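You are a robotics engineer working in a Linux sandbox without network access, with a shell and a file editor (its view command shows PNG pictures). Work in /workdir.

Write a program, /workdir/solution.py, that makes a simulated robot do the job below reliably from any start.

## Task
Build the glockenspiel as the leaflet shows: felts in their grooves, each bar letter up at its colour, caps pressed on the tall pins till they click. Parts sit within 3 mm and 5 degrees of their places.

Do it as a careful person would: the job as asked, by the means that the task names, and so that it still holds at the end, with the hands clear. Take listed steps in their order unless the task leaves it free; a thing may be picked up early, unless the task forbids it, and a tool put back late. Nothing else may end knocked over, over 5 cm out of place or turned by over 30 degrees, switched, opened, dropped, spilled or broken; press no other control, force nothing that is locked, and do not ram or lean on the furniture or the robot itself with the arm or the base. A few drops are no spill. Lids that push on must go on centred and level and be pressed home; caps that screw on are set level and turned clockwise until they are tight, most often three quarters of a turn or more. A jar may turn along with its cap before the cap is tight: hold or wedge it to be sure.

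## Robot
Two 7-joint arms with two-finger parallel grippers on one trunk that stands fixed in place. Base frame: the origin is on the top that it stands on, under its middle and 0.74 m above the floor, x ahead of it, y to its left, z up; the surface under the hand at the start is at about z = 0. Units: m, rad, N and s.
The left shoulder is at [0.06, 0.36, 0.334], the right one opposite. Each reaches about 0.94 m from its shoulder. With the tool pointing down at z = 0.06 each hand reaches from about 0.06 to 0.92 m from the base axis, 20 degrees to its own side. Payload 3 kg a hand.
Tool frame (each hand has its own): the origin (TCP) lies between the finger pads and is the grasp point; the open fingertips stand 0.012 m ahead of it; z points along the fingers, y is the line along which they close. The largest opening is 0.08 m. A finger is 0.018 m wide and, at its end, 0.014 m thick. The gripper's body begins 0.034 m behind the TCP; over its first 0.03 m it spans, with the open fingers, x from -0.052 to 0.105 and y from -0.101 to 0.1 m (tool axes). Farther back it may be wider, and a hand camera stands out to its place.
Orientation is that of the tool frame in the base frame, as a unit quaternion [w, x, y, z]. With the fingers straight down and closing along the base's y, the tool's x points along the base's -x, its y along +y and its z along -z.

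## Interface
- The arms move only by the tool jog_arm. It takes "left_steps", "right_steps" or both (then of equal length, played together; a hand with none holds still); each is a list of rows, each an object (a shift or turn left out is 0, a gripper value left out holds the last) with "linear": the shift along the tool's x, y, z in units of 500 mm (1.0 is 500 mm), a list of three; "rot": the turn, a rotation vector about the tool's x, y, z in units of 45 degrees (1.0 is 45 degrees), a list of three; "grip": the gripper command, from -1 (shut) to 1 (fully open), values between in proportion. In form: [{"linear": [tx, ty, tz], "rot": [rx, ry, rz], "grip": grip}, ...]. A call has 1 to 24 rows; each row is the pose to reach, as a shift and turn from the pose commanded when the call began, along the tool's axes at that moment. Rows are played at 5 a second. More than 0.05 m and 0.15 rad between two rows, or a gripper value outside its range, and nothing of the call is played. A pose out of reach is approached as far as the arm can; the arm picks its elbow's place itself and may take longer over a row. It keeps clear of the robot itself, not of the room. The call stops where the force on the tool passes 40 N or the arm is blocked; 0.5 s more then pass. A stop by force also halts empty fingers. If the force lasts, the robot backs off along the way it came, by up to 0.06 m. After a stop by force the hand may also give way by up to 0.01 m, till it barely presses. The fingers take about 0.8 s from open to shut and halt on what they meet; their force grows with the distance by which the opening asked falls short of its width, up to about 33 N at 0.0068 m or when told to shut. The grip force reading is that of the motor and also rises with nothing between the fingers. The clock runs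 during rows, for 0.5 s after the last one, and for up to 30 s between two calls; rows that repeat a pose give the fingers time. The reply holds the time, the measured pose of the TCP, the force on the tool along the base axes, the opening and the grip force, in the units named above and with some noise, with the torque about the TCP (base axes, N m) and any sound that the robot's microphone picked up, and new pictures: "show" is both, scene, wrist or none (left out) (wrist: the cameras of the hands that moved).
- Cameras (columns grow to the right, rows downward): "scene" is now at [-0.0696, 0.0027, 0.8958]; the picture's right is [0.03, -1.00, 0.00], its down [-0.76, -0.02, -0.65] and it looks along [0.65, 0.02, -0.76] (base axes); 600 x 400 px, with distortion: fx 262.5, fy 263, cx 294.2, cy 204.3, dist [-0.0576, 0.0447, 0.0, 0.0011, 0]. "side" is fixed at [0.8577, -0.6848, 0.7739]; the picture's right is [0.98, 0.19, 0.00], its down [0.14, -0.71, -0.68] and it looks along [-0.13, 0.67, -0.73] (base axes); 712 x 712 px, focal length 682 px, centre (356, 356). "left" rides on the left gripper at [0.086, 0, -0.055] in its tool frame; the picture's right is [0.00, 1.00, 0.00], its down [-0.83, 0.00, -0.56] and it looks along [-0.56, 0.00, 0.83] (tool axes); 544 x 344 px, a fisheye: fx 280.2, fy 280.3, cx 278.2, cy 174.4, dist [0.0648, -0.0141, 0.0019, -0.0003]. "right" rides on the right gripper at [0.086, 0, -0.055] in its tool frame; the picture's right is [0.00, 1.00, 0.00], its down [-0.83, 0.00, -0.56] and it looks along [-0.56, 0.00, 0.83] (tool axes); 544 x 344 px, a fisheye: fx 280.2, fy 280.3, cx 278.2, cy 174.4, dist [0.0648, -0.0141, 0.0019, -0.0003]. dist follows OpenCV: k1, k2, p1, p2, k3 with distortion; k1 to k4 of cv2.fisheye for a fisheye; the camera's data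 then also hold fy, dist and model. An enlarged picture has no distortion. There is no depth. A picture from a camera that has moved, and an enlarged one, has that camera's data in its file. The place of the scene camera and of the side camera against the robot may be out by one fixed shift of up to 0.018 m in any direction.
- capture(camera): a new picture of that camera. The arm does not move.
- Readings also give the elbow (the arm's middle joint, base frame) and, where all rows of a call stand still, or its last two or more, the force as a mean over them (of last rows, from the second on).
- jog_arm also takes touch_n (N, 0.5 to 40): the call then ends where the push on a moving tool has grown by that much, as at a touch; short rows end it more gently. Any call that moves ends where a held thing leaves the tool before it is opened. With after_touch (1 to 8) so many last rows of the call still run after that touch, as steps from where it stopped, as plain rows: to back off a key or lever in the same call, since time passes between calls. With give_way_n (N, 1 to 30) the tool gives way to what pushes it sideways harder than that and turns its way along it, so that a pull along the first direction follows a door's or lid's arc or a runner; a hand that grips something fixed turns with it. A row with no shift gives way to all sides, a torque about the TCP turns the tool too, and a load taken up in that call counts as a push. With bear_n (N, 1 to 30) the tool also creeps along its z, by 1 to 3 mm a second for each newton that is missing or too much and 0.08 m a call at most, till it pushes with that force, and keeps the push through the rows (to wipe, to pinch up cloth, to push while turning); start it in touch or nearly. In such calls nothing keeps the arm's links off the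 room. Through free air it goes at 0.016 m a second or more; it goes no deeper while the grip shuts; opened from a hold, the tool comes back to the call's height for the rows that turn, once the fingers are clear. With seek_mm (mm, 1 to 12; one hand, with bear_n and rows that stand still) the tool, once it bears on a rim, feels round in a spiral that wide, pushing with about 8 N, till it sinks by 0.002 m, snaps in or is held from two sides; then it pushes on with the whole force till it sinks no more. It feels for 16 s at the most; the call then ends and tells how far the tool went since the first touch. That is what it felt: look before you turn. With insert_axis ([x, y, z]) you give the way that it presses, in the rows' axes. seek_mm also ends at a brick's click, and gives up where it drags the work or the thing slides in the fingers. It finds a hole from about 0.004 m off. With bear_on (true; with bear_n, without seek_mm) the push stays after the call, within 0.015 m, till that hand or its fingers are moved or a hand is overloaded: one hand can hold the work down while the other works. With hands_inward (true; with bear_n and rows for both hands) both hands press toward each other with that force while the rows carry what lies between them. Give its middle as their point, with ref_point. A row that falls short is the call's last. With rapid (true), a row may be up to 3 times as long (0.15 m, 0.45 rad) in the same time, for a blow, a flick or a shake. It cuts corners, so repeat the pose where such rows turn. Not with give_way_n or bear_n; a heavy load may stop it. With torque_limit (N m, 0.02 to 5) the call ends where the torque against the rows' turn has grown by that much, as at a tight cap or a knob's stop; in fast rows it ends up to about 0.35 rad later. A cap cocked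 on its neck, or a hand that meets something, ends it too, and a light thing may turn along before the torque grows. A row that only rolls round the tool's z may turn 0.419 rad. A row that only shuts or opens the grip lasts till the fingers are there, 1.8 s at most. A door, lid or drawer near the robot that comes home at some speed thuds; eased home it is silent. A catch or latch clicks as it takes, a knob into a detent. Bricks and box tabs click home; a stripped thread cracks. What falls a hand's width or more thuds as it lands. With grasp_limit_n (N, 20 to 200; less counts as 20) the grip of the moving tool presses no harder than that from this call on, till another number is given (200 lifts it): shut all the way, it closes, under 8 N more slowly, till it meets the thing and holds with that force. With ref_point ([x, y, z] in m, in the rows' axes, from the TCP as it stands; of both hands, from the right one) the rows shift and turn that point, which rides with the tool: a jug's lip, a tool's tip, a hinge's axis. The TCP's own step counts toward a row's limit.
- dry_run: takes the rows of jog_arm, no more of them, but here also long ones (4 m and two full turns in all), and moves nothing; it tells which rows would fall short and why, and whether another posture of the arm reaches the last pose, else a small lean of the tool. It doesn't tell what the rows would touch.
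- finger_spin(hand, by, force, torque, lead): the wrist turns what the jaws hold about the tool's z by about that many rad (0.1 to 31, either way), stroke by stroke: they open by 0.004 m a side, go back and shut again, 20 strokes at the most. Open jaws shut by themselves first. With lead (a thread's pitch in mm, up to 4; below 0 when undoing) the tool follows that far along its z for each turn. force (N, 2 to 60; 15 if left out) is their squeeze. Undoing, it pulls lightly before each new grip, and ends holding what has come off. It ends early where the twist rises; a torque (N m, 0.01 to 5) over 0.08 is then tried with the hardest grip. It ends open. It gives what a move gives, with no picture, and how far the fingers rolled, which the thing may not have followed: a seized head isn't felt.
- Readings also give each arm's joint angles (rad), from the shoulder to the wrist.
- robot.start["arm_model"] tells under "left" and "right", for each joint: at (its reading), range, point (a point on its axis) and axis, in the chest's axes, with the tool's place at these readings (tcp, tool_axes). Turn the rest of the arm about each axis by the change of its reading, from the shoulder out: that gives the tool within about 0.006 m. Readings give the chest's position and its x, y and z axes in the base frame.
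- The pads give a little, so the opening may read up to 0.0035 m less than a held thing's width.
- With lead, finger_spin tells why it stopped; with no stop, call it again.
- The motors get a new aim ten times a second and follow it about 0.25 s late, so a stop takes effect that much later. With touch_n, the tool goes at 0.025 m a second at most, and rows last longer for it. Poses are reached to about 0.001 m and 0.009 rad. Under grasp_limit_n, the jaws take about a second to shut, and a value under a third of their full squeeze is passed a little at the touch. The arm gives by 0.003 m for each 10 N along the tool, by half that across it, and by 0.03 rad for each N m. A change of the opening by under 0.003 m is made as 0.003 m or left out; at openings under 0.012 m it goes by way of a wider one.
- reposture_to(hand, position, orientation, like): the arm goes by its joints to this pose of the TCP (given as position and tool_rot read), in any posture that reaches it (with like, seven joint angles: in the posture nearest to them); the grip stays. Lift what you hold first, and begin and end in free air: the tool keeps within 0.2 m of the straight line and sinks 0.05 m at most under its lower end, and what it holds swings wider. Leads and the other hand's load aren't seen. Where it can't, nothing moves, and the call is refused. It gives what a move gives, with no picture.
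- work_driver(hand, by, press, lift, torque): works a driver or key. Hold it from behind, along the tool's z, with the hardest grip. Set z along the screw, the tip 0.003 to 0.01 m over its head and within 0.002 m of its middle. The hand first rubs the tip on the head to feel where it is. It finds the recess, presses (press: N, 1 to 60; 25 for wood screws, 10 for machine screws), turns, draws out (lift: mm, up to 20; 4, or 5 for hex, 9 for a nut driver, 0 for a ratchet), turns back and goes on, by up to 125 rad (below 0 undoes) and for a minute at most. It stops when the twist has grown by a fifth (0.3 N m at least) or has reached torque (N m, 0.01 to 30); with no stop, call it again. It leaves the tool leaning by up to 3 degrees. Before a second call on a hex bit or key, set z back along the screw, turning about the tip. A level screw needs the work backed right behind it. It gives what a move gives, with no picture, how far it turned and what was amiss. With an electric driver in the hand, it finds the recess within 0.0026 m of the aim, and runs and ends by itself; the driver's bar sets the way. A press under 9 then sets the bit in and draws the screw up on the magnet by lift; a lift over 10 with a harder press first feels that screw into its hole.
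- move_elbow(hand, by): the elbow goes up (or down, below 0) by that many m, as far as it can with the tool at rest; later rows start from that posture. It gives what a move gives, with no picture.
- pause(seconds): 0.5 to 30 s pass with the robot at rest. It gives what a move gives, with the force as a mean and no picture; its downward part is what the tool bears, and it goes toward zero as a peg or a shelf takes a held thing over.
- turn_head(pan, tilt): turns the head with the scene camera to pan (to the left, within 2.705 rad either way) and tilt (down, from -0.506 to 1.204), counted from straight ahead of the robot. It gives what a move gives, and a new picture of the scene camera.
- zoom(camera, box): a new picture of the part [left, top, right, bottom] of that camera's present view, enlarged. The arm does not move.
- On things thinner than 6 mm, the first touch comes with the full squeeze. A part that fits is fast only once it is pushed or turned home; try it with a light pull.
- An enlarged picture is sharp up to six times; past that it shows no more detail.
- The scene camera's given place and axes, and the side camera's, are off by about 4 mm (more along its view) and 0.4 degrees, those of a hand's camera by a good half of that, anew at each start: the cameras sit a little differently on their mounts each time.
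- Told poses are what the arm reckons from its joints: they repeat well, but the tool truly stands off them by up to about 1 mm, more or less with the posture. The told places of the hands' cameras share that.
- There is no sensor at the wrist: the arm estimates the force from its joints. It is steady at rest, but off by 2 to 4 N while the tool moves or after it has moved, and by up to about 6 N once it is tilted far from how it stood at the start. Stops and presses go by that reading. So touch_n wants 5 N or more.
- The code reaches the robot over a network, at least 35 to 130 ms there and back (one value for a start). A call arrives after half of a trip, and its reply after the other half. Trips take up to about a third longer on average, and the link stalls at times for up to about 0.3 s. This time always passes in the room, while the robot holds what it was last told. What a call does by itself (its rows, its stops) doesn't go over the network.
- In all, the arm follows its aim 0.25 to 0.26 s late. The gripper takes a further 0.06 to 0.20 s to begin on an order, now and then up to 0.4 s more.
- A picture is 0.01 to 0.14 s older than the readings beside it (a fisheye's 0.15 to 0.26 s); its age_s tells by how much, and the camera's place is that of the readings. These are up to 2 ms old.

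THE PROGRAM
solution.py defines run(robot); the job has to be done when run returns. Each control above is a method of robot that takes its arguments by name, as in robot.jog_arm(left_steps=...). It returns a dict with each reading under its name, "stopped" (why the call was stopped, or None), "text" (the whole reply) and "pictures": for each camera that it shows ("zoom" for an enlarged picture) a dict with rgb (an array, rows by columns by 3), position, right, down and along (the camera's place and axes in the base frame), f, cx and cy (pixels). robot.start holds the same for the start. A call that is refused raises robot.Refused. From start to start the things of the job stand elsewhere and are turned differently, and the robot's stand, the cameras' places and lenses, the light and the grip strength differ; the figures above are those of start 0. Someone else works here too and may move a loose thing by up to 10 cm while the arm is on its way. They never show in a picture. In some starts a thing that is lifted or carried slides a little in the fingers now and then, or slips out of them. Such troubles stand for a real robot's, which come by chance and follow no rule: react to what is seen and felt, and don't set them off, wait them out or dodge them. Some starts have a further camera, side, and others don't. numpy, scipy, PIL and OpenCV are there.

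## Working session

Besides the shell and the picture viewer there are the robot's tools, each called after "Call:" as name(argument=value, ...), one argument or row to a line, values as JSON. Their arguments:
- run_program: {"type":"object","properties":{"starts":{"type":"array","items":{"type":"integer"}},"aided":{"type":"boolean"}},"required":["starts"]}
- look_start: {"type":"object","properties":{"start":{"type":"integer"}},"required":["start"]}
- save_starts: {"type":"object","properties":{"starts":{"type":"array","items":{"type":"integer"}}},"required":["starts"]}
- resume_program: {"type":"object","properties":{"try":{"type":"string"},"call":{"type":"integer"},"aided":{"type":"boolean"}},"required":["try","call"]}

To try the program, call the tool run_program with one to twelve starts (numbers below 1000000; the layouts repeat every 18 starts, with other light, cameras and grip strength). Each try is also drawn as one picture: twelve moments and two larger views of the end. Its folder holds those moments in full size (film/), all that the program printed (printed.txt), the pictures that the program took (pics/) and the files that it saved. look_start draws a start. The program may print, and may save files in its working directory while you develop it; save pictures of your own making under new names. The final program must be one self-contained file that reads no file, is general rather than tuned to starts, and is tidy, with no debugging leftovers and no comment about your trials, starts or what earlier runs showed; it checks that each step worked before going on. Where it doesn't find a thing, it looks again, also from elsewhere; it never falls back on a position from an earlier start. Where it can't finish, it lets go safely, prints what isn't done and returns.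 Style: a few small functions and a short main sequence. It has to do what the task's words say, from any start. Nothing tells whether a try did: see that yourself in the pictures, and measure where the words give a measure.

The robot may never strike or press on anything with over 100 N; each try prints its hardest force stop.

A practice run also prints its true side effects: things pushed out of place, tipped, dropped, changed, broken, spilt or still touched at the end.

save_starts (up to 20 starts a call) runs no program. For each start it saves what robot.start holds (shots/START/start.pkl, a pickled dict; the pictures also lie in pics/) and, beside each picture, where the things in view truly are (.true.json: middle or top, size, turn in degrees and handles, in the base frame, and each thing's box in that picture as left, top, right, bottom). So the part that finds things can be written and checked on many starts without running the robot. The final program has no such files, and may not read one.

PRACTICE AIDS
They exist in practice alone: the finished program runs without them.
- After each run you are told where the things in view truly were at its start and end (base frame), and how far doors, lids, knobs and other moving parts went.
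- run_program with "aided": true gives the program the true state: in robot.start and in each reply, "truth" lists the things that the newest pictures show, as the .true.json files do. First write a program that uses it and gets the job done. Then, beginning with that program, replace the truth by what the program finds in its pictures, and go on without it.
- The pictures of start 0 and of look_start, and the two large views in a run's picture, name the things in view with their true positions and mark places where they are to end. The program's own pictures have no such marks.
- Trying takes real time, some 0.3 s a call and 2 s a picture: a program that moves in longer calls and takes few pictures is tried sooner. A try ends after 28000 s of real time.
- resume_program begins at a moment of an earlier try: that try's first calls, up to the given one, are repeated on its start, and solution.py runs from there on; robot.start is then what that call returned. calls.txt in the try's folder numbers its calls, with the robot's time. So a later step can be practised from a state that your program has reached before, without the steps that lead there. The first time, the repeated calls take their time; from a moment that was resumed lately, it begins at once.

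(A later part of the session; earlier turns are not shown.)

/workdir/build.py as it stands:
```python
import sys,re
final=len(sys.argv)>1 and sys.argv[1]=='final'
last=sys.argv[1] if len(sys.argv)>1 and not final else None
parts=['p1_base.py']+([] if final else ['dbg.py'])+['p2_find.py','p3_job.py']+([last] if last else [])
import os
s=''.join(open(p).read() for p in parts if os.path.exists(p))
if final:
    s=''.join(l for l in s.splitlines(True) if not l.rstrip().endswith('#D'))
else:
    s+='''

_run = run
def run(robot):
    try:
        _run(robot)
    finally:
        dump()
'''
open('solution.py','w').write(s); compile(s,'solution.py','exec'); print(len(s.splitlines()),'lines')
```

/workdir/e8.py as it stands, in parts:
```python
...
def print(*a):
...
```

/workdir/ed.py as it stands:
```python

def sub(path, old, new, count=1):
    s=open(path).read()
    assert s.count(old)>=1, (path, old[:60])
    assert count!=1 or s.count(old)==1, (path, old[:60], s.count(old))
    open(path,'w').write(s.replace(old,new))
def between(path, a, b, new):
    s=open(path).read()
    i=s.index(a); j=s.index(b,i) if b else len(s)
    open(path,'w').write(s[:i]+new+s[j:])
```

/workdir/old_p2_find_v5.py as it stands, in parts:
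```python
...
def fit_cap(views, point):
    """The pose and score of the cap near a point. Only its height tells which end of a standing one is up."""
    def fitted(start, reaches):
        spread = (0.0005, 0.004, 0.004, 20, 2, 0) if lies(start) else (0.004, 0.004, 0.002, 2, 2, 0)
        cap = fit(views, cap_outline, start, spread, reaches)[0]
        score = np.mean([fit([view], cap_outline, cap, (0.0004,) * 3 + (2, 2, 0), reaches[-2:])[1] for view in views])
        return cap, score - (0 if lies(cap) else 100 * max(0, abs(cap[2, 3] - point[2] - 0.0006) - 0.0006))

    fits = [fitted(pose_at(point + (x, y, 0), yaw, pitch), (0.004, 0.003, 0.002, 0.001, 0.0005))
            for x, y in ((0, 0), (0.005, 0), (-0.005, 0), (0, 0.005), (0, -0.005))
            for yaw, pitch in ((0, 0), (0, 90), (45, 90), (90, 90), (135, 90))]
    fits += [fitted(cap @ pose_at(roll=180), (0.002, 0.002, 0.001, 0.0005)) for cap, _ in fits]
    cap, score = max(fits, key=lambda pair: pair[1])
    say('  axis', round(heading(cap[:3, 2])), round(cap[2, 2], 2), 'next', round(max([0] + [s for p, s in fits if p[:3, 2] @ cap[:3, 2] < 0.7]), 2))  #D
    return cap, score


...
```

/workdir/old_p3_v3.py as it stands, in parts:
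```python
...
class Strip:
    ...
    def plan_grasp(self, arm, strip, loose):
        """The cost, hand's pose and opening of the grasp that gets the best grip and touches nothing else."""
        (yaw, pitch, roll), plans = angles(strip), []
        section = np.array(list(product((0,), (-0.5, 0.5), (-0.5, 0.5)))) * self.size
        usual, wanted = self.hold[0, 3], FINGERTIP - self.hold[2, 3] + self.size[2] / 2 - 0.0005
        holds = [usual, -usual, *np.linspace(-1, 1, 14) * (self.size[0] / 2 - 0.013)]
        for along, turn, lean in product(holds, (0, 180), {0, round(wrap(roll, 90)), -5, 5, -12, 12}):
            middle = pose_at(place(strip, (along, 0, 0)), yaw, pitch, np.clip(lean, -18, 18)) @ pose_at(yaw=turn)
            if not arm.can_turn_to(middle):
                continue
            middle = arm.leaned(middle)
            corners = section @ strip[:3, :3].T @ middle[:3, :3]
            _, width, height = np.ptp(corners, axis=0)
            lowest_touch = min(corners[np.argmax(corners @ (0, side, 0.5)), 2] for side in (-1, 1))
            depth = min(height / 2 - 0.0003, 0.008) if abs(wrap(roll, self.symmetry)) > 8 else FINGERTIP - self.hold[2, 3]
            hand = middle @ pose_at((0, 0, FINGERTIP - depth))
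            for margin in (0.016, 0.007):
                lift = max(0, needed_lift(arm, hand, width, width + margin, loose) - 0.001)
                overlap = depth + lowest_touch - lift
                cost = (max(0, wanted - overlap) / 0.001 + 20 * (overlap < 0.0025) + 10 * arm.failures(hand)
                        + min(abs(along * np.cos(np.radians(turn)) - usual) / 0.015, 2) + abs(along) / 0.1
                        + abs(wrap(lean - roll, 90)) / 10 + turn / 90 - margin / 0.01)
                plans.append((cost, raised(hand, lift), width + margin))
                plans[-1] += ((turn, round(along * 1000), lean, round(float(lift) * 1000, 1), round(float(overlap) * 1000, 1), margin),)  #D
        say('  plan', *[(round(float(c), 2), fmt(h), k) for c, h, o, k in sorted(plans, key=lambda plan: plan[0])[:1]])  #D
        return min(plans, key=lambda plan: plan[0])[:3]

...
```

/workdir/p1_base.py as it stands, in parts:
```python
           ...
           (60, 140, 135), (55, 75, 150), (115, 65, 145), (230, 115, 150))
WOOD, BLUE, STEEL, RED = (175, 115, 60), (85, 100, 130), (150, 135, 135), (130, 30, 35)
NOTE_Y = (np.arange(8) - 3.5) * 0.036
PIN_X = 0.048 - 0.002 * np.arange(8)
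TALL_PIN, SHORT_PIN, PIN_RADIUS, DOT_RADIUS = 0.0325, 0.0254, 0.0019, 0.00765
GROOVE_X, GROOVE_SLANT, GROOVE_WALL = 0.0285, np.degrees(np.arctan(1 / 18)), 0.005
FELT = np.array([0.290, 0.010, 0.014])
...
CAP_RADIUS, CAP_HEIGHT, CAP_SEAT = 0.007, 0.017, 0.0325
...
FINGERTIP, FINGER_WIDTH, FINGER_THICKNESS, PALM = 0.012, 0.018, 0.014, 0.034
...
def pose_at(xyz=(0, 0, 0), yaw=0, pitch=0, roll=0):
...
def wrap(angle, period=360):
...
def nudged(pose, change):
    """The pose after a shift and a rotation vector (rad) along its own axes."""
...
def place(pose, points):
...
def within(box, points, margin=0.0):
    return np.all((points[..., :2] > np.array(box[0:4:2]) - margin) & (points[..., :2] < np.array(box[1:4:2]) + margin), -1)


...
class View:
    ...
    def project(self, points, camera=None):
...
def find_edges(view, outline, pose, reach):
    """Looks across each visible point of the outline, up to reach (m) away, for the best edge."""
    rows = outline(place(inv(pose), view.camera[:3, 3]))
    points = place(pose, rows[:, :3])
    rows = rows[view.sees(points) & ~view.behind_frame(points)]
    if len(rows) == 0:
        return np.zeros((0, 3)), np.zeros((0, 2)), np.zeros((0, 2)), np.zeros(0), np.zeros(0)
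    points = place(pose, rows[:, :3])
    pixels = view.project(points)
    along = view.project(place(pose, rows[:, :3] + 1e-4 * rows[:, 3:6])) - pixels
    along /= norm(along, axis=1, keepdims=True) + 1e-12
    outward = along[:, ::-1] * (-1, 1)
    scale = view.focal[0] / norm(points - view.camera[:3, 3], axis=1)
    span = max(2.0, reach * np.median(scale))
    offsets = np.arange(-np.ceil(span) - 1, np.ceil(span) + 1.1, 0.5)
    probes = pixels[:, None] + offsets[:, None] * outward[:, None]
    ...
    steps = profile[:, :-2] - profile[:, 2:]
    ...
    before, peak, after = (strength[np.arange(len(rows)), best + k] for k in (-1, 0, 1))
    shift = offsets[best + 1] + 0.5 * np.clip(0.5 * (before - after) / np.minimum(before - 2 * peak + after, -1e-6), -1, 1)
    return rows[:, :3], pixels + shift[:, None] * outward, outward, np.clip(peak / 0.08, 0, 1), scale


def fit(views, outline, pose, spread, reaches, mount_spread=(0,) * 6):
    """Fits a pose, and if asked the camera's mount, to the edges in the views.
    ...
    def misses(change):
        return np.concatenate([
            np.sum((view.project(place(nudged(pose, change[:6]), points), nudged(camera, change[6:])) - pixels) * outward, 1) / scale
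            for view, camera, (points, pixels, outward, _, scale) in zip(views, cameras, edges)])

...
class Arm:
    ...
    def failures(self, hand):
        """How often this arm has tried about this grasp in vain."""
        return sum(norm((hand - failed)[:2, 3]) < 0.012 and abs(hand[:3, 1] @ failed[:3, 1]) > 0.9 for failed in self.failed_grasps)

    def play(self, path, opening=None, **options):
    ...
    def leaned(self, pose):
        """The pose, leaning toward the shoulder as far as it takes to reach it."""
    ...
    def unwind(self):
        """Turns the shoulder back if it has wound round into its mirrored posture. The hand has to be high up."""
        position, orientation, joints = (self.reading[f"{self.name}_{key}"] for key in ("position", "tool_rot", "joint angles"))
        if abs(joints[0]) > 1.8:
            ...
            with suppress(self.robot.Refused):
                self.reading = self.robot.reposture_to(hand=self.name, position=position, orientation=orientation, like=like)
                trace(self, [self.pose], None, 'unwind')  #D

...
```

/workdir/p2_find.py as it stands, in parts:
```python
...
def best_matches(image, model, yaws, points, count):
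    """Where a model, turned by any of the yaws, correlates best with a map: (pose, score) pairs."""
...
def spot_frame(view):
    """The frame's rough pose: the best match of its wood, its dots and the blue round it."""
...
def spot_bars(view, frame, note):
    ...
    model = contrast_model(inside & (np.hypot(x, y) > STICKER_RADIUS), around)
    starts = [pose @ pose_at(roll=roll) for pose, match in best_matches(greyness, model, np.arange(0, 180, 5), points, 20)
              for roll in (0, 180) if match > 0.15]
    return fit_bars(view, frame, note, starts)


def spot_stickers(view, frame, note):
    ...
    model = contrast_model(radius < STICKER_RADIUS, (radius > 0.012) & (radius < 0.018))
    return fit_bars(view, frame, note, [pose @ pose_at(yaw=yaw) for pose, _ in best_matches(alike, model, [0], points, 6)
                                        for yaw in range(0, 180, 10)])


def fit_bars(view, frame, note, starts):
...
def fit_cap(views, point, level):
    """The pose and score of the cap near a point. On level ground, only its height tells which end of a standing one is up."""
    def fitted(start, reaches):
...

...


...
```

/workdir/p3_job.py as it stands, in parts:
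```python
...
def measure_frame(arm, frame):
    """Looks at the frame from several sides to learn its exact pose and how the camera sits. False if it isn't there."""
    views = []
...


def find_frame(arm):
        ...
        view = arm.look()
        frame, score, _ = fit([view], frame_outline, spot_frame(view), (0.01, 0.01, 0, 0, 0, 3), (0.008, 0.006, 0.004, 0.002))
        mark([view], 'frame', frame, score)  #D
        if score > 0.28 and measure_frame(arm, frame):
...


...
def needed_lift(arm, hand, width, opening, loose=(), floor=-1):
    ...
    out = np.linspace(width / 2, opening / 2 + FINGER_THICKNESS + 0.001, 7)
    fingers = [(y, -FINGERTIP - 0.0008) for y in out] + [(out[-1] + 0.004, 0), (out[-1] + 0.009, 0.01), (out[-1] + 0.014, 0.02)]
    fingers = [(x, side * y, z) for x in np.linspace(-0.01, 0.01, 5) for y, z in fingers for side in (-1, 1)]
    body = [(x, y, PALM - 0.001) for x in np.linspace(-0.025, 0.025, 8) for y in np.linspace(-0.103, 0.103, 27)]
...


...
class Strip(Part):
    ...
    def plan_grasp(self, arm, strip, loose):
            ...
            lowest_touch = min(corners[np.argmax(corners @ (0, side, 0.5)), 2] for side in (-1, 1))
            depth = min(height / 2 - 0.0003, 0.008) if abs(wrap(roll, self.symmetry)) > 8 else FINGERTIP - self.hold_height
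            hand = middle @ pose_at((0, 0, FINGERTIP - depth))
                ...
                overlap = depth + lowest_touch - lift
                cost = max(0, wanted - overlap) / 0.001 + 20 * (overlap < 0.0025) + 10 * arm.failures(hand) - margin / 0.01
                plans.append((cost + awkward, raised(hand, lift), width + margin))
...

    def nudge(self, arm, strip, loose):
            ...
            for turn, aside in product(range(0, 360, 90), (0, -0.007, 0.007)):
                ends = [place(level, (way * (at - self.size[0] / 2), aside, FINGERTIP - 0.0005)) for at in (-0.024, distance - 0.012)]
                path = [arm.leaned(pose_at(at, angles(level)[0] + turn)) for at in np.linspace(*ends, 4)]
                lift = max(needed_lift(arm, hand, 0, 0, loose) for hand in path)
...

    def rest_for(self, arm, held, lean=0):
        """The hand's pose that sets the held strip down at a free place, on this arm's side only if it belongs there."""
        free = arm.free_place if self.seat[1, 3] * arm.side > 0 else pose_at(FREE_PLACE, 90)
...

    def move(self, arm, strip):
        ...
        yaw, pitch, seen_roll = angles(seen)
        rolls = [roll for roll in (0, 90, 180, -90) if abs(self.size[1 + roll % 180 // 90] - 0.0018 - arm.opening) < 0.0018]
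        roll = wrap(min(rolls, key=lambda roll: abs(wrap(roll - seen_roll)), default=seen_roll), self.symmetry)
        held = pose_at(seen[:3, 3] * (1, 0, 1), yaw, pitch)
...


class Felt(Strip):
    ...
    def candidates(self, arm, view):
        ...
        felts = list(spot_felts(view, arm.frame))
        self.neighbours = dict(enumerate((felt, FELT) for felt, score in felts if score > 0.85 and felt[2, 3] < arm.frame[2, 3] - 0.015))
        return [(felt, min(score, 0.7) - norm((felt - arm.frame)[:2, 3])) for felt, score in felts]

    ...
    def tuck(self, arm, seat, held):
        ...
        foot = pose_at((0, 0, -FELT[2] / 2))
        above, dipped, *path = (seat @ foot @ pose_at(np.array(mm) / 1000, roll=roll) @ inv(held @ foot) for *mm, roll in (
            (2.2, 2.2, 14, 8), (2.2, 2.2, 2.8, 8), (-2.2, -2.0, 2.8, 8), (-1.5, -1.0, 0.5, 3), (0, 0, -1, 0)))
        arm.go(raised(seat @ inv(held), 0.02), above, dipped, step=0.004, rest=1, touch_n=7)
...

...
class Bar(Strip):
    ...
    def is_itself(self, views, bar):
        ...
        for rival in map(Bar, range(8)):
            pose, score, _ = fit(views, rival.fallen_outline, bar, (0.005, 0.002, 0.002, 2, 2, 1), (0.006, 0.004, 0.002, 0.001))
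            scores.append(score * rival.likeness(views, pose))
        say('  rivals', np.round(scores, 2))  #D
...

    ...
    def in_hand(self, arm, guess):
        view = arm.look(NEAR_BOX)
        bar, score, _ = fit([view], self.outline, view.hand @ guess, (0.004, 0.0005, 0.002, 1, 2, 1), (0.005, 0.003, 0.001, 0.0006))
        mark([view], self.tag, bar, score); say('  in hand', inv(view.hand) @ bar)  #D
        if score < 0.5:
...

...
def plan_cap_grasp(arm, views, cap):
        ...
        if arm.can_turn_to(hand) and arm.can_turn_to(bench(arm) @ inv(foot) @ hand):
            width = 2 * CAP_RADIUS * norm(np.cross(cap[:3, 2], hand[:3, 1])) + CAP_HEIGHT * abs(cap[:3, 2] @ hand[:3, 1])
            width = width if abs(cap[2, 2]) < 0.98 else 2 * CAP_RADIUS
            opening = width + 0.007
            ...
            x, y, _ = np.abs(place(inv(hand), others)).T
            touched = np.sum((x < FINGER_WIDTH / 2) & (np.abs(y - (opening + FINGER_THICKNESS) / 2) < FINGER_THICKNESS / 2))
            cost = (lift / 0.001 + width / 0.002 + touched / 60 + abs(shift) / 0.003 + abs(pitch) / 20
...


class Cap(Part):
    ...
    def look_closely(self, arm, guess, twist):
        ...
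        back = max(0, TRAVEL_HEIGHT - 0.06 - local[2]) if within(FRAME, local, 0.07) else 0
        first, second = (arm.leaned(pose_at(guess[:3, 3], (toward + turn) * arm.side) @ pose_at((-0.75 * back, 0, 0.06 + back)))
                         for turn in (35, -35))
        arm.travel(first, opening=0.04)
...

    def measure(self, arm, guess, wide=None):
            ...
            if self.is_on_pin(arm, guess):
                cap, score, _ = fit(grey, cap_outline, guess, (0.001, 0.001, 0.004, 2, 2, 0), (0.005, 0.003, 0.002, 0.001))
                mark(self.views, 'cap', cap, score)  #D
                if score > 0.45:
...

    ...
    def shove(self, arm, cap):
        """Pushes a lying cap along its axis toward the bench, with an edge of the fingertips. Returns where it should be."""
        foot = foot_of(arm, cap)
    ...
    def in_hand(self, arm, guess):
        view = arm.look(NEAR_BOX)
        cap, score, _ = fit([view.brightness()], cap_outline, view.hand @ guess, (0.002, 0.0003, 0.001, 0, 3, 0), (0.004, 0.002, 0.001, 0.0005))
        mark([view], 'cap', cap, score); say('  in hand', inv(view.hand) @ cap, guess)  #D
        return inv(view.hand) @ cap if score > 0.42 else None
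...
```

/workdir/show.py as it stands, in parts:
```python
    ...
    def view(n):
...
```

```bash
cd /workdir && python3 build.py final >/dev/null && cp solution.py tmp/before.py && python3 - <<'E'
from ed import *
a,b,c='p1_base.py','p2_find.py','p3_job.py'
sub(a,'WOOD, BLUE, STEEL, RED = (175, 115, 60), (85, 100, 130), (150, 135, 135), (130, 30, 35)','WOOD, BLUE, STEEL = (175, 115, 60), (85, 100, 130), (150, 135, 135)')
sub(a,'TALL_PIN, SHORT_PIN, PIN_RADIUS, DOT_RADIUS = 0.0325, 0.0254, 0.0019, 0.00765','TALL_PIN, SHORT_PIN, DOT_RADIUS = 0.0325, 0.0254, 0.00765')
sub(a,'''    return np.all((points[..., :2] > np.array(box[0:4:2]) - margin) & (points[..., :2] < np.array(box[1:4:2]) + margin), -1)''',
'''    low, high = np.array(box[0:4:2]) - margin, np.array(box[1:4:2]) + margin
    return np.all((points[..., :2] > low) & (points[..., :2] < high), -1)''')
sub(a,'''    shift = offsets[best + 1] + 0.5 * np.clip(0.5 * (before - after) / np.minimum(before - 2 * peak + after, -1e-6), -1, 1)''',
'''    bend = np.minimum(before - 2 * peak + after, -1e-6)
    shift = offsets[best + 1] + 0.5 * np.clip(0.5 * (before - after) / bend, -1, 1)''')
sub(a,'''        return np.concatenate([
            np.sum((view.project(place(nudged(pose, change[:6]), points), nudged(camera, change[6:])) - pixels) * outward, 1) / scale
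''','''        moved = nudged(pose, change[:6])
        return np.concatenate([
            np.sum((view.project(place(moved, points), nudged(camera, change[6:])) - pixels) * outward, 1) / scale
''')
sub(a,'''abs(hand[:3, 1] @ failed[:3, 1]) > 0.9 for failed in self.failed_grasps)''','''abs(hand[:3, 1] @ failed[:3, 1]) > 0.9
                   for failed in self.failed_grasps)''')
sub(a,'''        position, orientation, joints = (self.reading[f"{self.name}_{key}"] for key in ("position", "tool_rot", "joint angles"))''',
'''        position, turn, joints = (self.reading[f"{self.name}_{k}"] for k in ("position", "tool_rot", "joint angles"))''')
sub(a,'''position=position, orientation=orientation, like=like)''','''position=position, orientation=turn, like=like)''')
sub(b,'''    starts = [pose @ pose_at(roll=roll) for pose, match in best_matches(greyness, model, np.arange(0, 180, 5), points, 20)
              for roll in (0, 180) if match > 0.15]''','''    matches = best_matches(greyness, model, np.arange(0, 180, 5), points, 20)
    starts = [pose @ pose_at(roll=roll) for pose, match in matches for roll in (0, 180) if match > 0.15]''')
sub(b,'''    return fit_bars(view, frame, note, [pose @ pose_at(yaw=yaw) for pose, _ in best_matches(alike, model, [0], points, 6)
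                                        for yaw in range(0, 180, 10)])''','''    matches = best_matches(alike, model, [0], points, 6)
    return fit_bars(view, frame, note, [pose @ pose_at(yaw=yaw) for pose, _ in matches for yaw in range(0, 180, 10)])''')
sub(b,'''"""The pose and score of the cap near a point. On level ground, only its height tells which end of a standing one is up."""''',
'''"""The pose and score of the cap near a point. Only its height tells which end of a standing one is up."""''')
sub(c,'''"""Looks at the frame from several sides to learn its exact pose and how the camera sits. False if it isn't there."""''',
'''"""Learns the frame's exact pose and how the camera sits from several sides. False if the frame isn't there."""''')
sub(c,'''spot_frame(view), (0.01, 0.01, 0, 0, 0, 3), (0.008''','''spot_frame(view),
                              (0.01, 0.01, 0, 0, 0, 3), (0.008''')
sub(c,'''    fingers = [(y, -FINGERTIP - 0.0008) for y in out] + [(out[-1] + 0.004, 0),''','''    fingers = [(y, -FINGERTIP - 0.0008) for y in out]
    fingers += [(out[-1] + 0.004, 0),''')
sub(c,'''            depth = min(height / 2 - 0.0003, 0.008) if abs(wrap(roll, self.symmetry)) > 8 else FINGERTIP - self.hold_height''',
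'''            upright = abs(wrap(roll, self.symmetry)) <= 8
            depth = FINGERTIP - self.hold_height if upright else min(height / 2 - 0.0003, 0.008)''')
sub(c,'''                cost = max(0, wanted - overlap) / 0.001 + 20 * (overlap < 0.0025) + 10 * arm.failures(hand) - margin / 0.01''',
'''                cost = (max(0, wanted - overlap) / 0.001 + 20 * (overlap < 0.0025)
                        + 10 * arm.failures(hand) - margin / 0.01)''')
sub(c,'''FINGERTIP - 0.0005)) for at in (-0.024, distance - 0.012)]''','''FINGERTIP - 0.0005))
                        for at in (-0.024, distance - 0.012)]''')
sub(c,'''"""The hand's pose that sets the held strip down at a free place, on this arm's side only if it belongs there."""''',
'''"""The hand's pose that sets the held strip down at a free place, on this arm's side if it belongs there."""''')
sub(c,'''        rolls = [roll for roll in (0, 90, 180, -90) if abs(self.size''','''        rolls = [roll for roll in (0, 90, 180, -90)
                 if abs(self.size''')
sub(c,'''        self.neighbours = dict(enumerate((felt, FELT) for felt, score in felts if score > 0.85''','''        self.neighbours = dict(enumerate((felt, FELT) for felt, score in felts
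                                         if score > 0.85''')
sub(c,'''        above, dipped, *path = (seat @ foot @ pose_at(np.array(mm) / 1000, roll=roll) @ inv(held @ foot) for *mm, roll in (
            (2.2, 2.2, 14, 8), (2.2, 2.2, 2.8, 8), (-2.2, -2.0, 2.8, 8), (-1.5, -1.0, 0.5, 3), (0, 0, -1, 0)))''',
'''        stages = ((2.2, 2.2, 14, 8), (2.2, 2.2, 2.8, 8), (-2.2, -2.0, 2.8, 8), (-1.5, -1.0, 0.5, 3), (0, 0, -1, 0))
        above, dipped, *path = (seat @ foot @ pose_at(np.array(mm) / 1000, roll=roll) @ inv(held @ foot)
                                for *mm, roll in stages)''')
sub(c,'''rival.fallen_outline, bar, (0.005, 0.002''','''rival.fallen_outline, bar,
                                 (0.005, 0.002''')
sub(c,'''self.outline, view.hand @ guess, (0.004, 0.0005''','''self.outline, view.hand @ guess,
                            (0.004, 0.0005''')
sub(c,'''            width = 2 * CAP_RADIUS * norm(np.cross(cap[:3, 2], hand[:3, 1])) + CAP_HEIGHT * abs(cap[:3, 2] @ hand[:3, 1])
''','''            axis, jaws = cap[:3, 2], hand[:3, 1]
            width = 2 * CAP_RADIUS * norm(np.cross(axis, jaws)) + CAP_HEIGHT * abs(axis @ jaws)
''')
sub(c,'''(np.abs(y - (opening + FINGER_THICKNESS) / 2) < FINGER_THICKNESS / 2))''','''(y > opening / 2) & (y < opening / 2 + FINGER_THICKNESS))''')
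sub(c,'''        first, second = (arm.leaned(pose_at(guess[:3, 3], (toward + turn) * arm.side) @ pose_at((-0.75 * back, 0, 0.06 + back)))
                         for turn in (35, -35))''','''        away = pose_at((-0.75 * back, 0, 0.06 + back))
        first, second = (arm.leaned(pose_at(guess[:3, 3], (toward + turn) * arm.side) @ away) for turn in (35, -35))''')
sub(c,'''fit(grey, cap_outline, guess, (0.001, 0.001''','''fit(grey, cap_outline, guess,
                                    (0.001, 0.001''')
sub(c,'''"""Pushes a lying cap along its axis toward the bench, with an edge of the fingertips. Returns where it should be."""''',
'''"""Pushes a lying cap along its axis toward the bench with a fingertip's edge. Returns where it should be."""''')
sub(c,'''cap_outline, view.hand @ guess, (0.002, 0.0003''','''cap_outline, view.hand @ guess,
                            (0.002, 0.0003''')
E
python3 build.py final; awk 'length>120 {print NR": "$0}' solution.py; diff tmp/before.py solution.py | grep -c '^>' ; python3 -c "
import importlib.util
s=importlib.util.spec_from_file_location('s','solution.py'); m=importlib.util.module_from_spec(s); s.loader.exec_module(m); print('ok')"; sed -n '/^# -* the job/,$p' solution.py
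```

```text
1379 lines
50
ok
# ---------------------------------------------------------------- the job

def empty_hands(arm):
    """Sets down whatever is still held. Returns the hand's pose where it was let go, if there was anything."""
    if arm.load and arm.other.load:
        arm.other.grip(arm.other.opening + 0.018)
        arm.other.go(arm.other.pose @ pose_at((0, 0, 0.12)))
    for holder in (arm, arm.other):
        if holder.load:
            put_back(holder)
            return holder.pose


def install(owner, part, rounds=20):
    """Finds, measures and moves a part until it is seen to be home."""
    arm, expected, lost_at = owner, None, None
    for count in range(1, rounds + 1):
        try:
            if arm.load or arm.other.load:
                lost_at = empty_hands(arm)
            if count % 7 == 0:
                follow_frame(owner)
            pose = None if expected is None else part.measure(arm, expected)
            if pose is None:
                arm, pose = locate(owner, part, lost_at)
            if part.is_home(arm, pose):
                return arm.fitted.append(part)
            expected, lost_at = part.move(arm, pose), None
        except Missed as miss:
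            print(f"{part.name}: {miss}; looking again")
            arm = owner.other if owner.parked else owner
            seat, lost_at = arm.frame @ part.seat, arm.pose
            expected = seat if norm((seat - lost_at)[:2, 3]) < 0.008 and not arm.load else None
    raise Stuck(f"{part.name} could not be fitted")


def run(robot):
    left, right = Arm(robot, "left"), Arm(robot, "right")
    left.other, right.other, left.fitted = right, left, right.fitted
    steps = [(right, Felt(side)) for side in (-1, 1)]
    steps += [(right if note < 4 else left, Bar(note)) for note in range(8)]
    steps += [(right if note < 4 else left, Cap(note)) for note in reversed(range(8))]
    try:
        find_frame(left)
        find_frame(right)
        while steps:
            install(*steps[0])
            steps.pop(0)
    except (Stuck, Missed) as trouble:
        print(f"Stopped: {trouble}. Not done: {', '.join(part.name for _, part in steps)}.")
        with suppress(Missed):
            empty_hands(right)
    for arm in (left, right):
        arm.load = 0
        arm.park()
```

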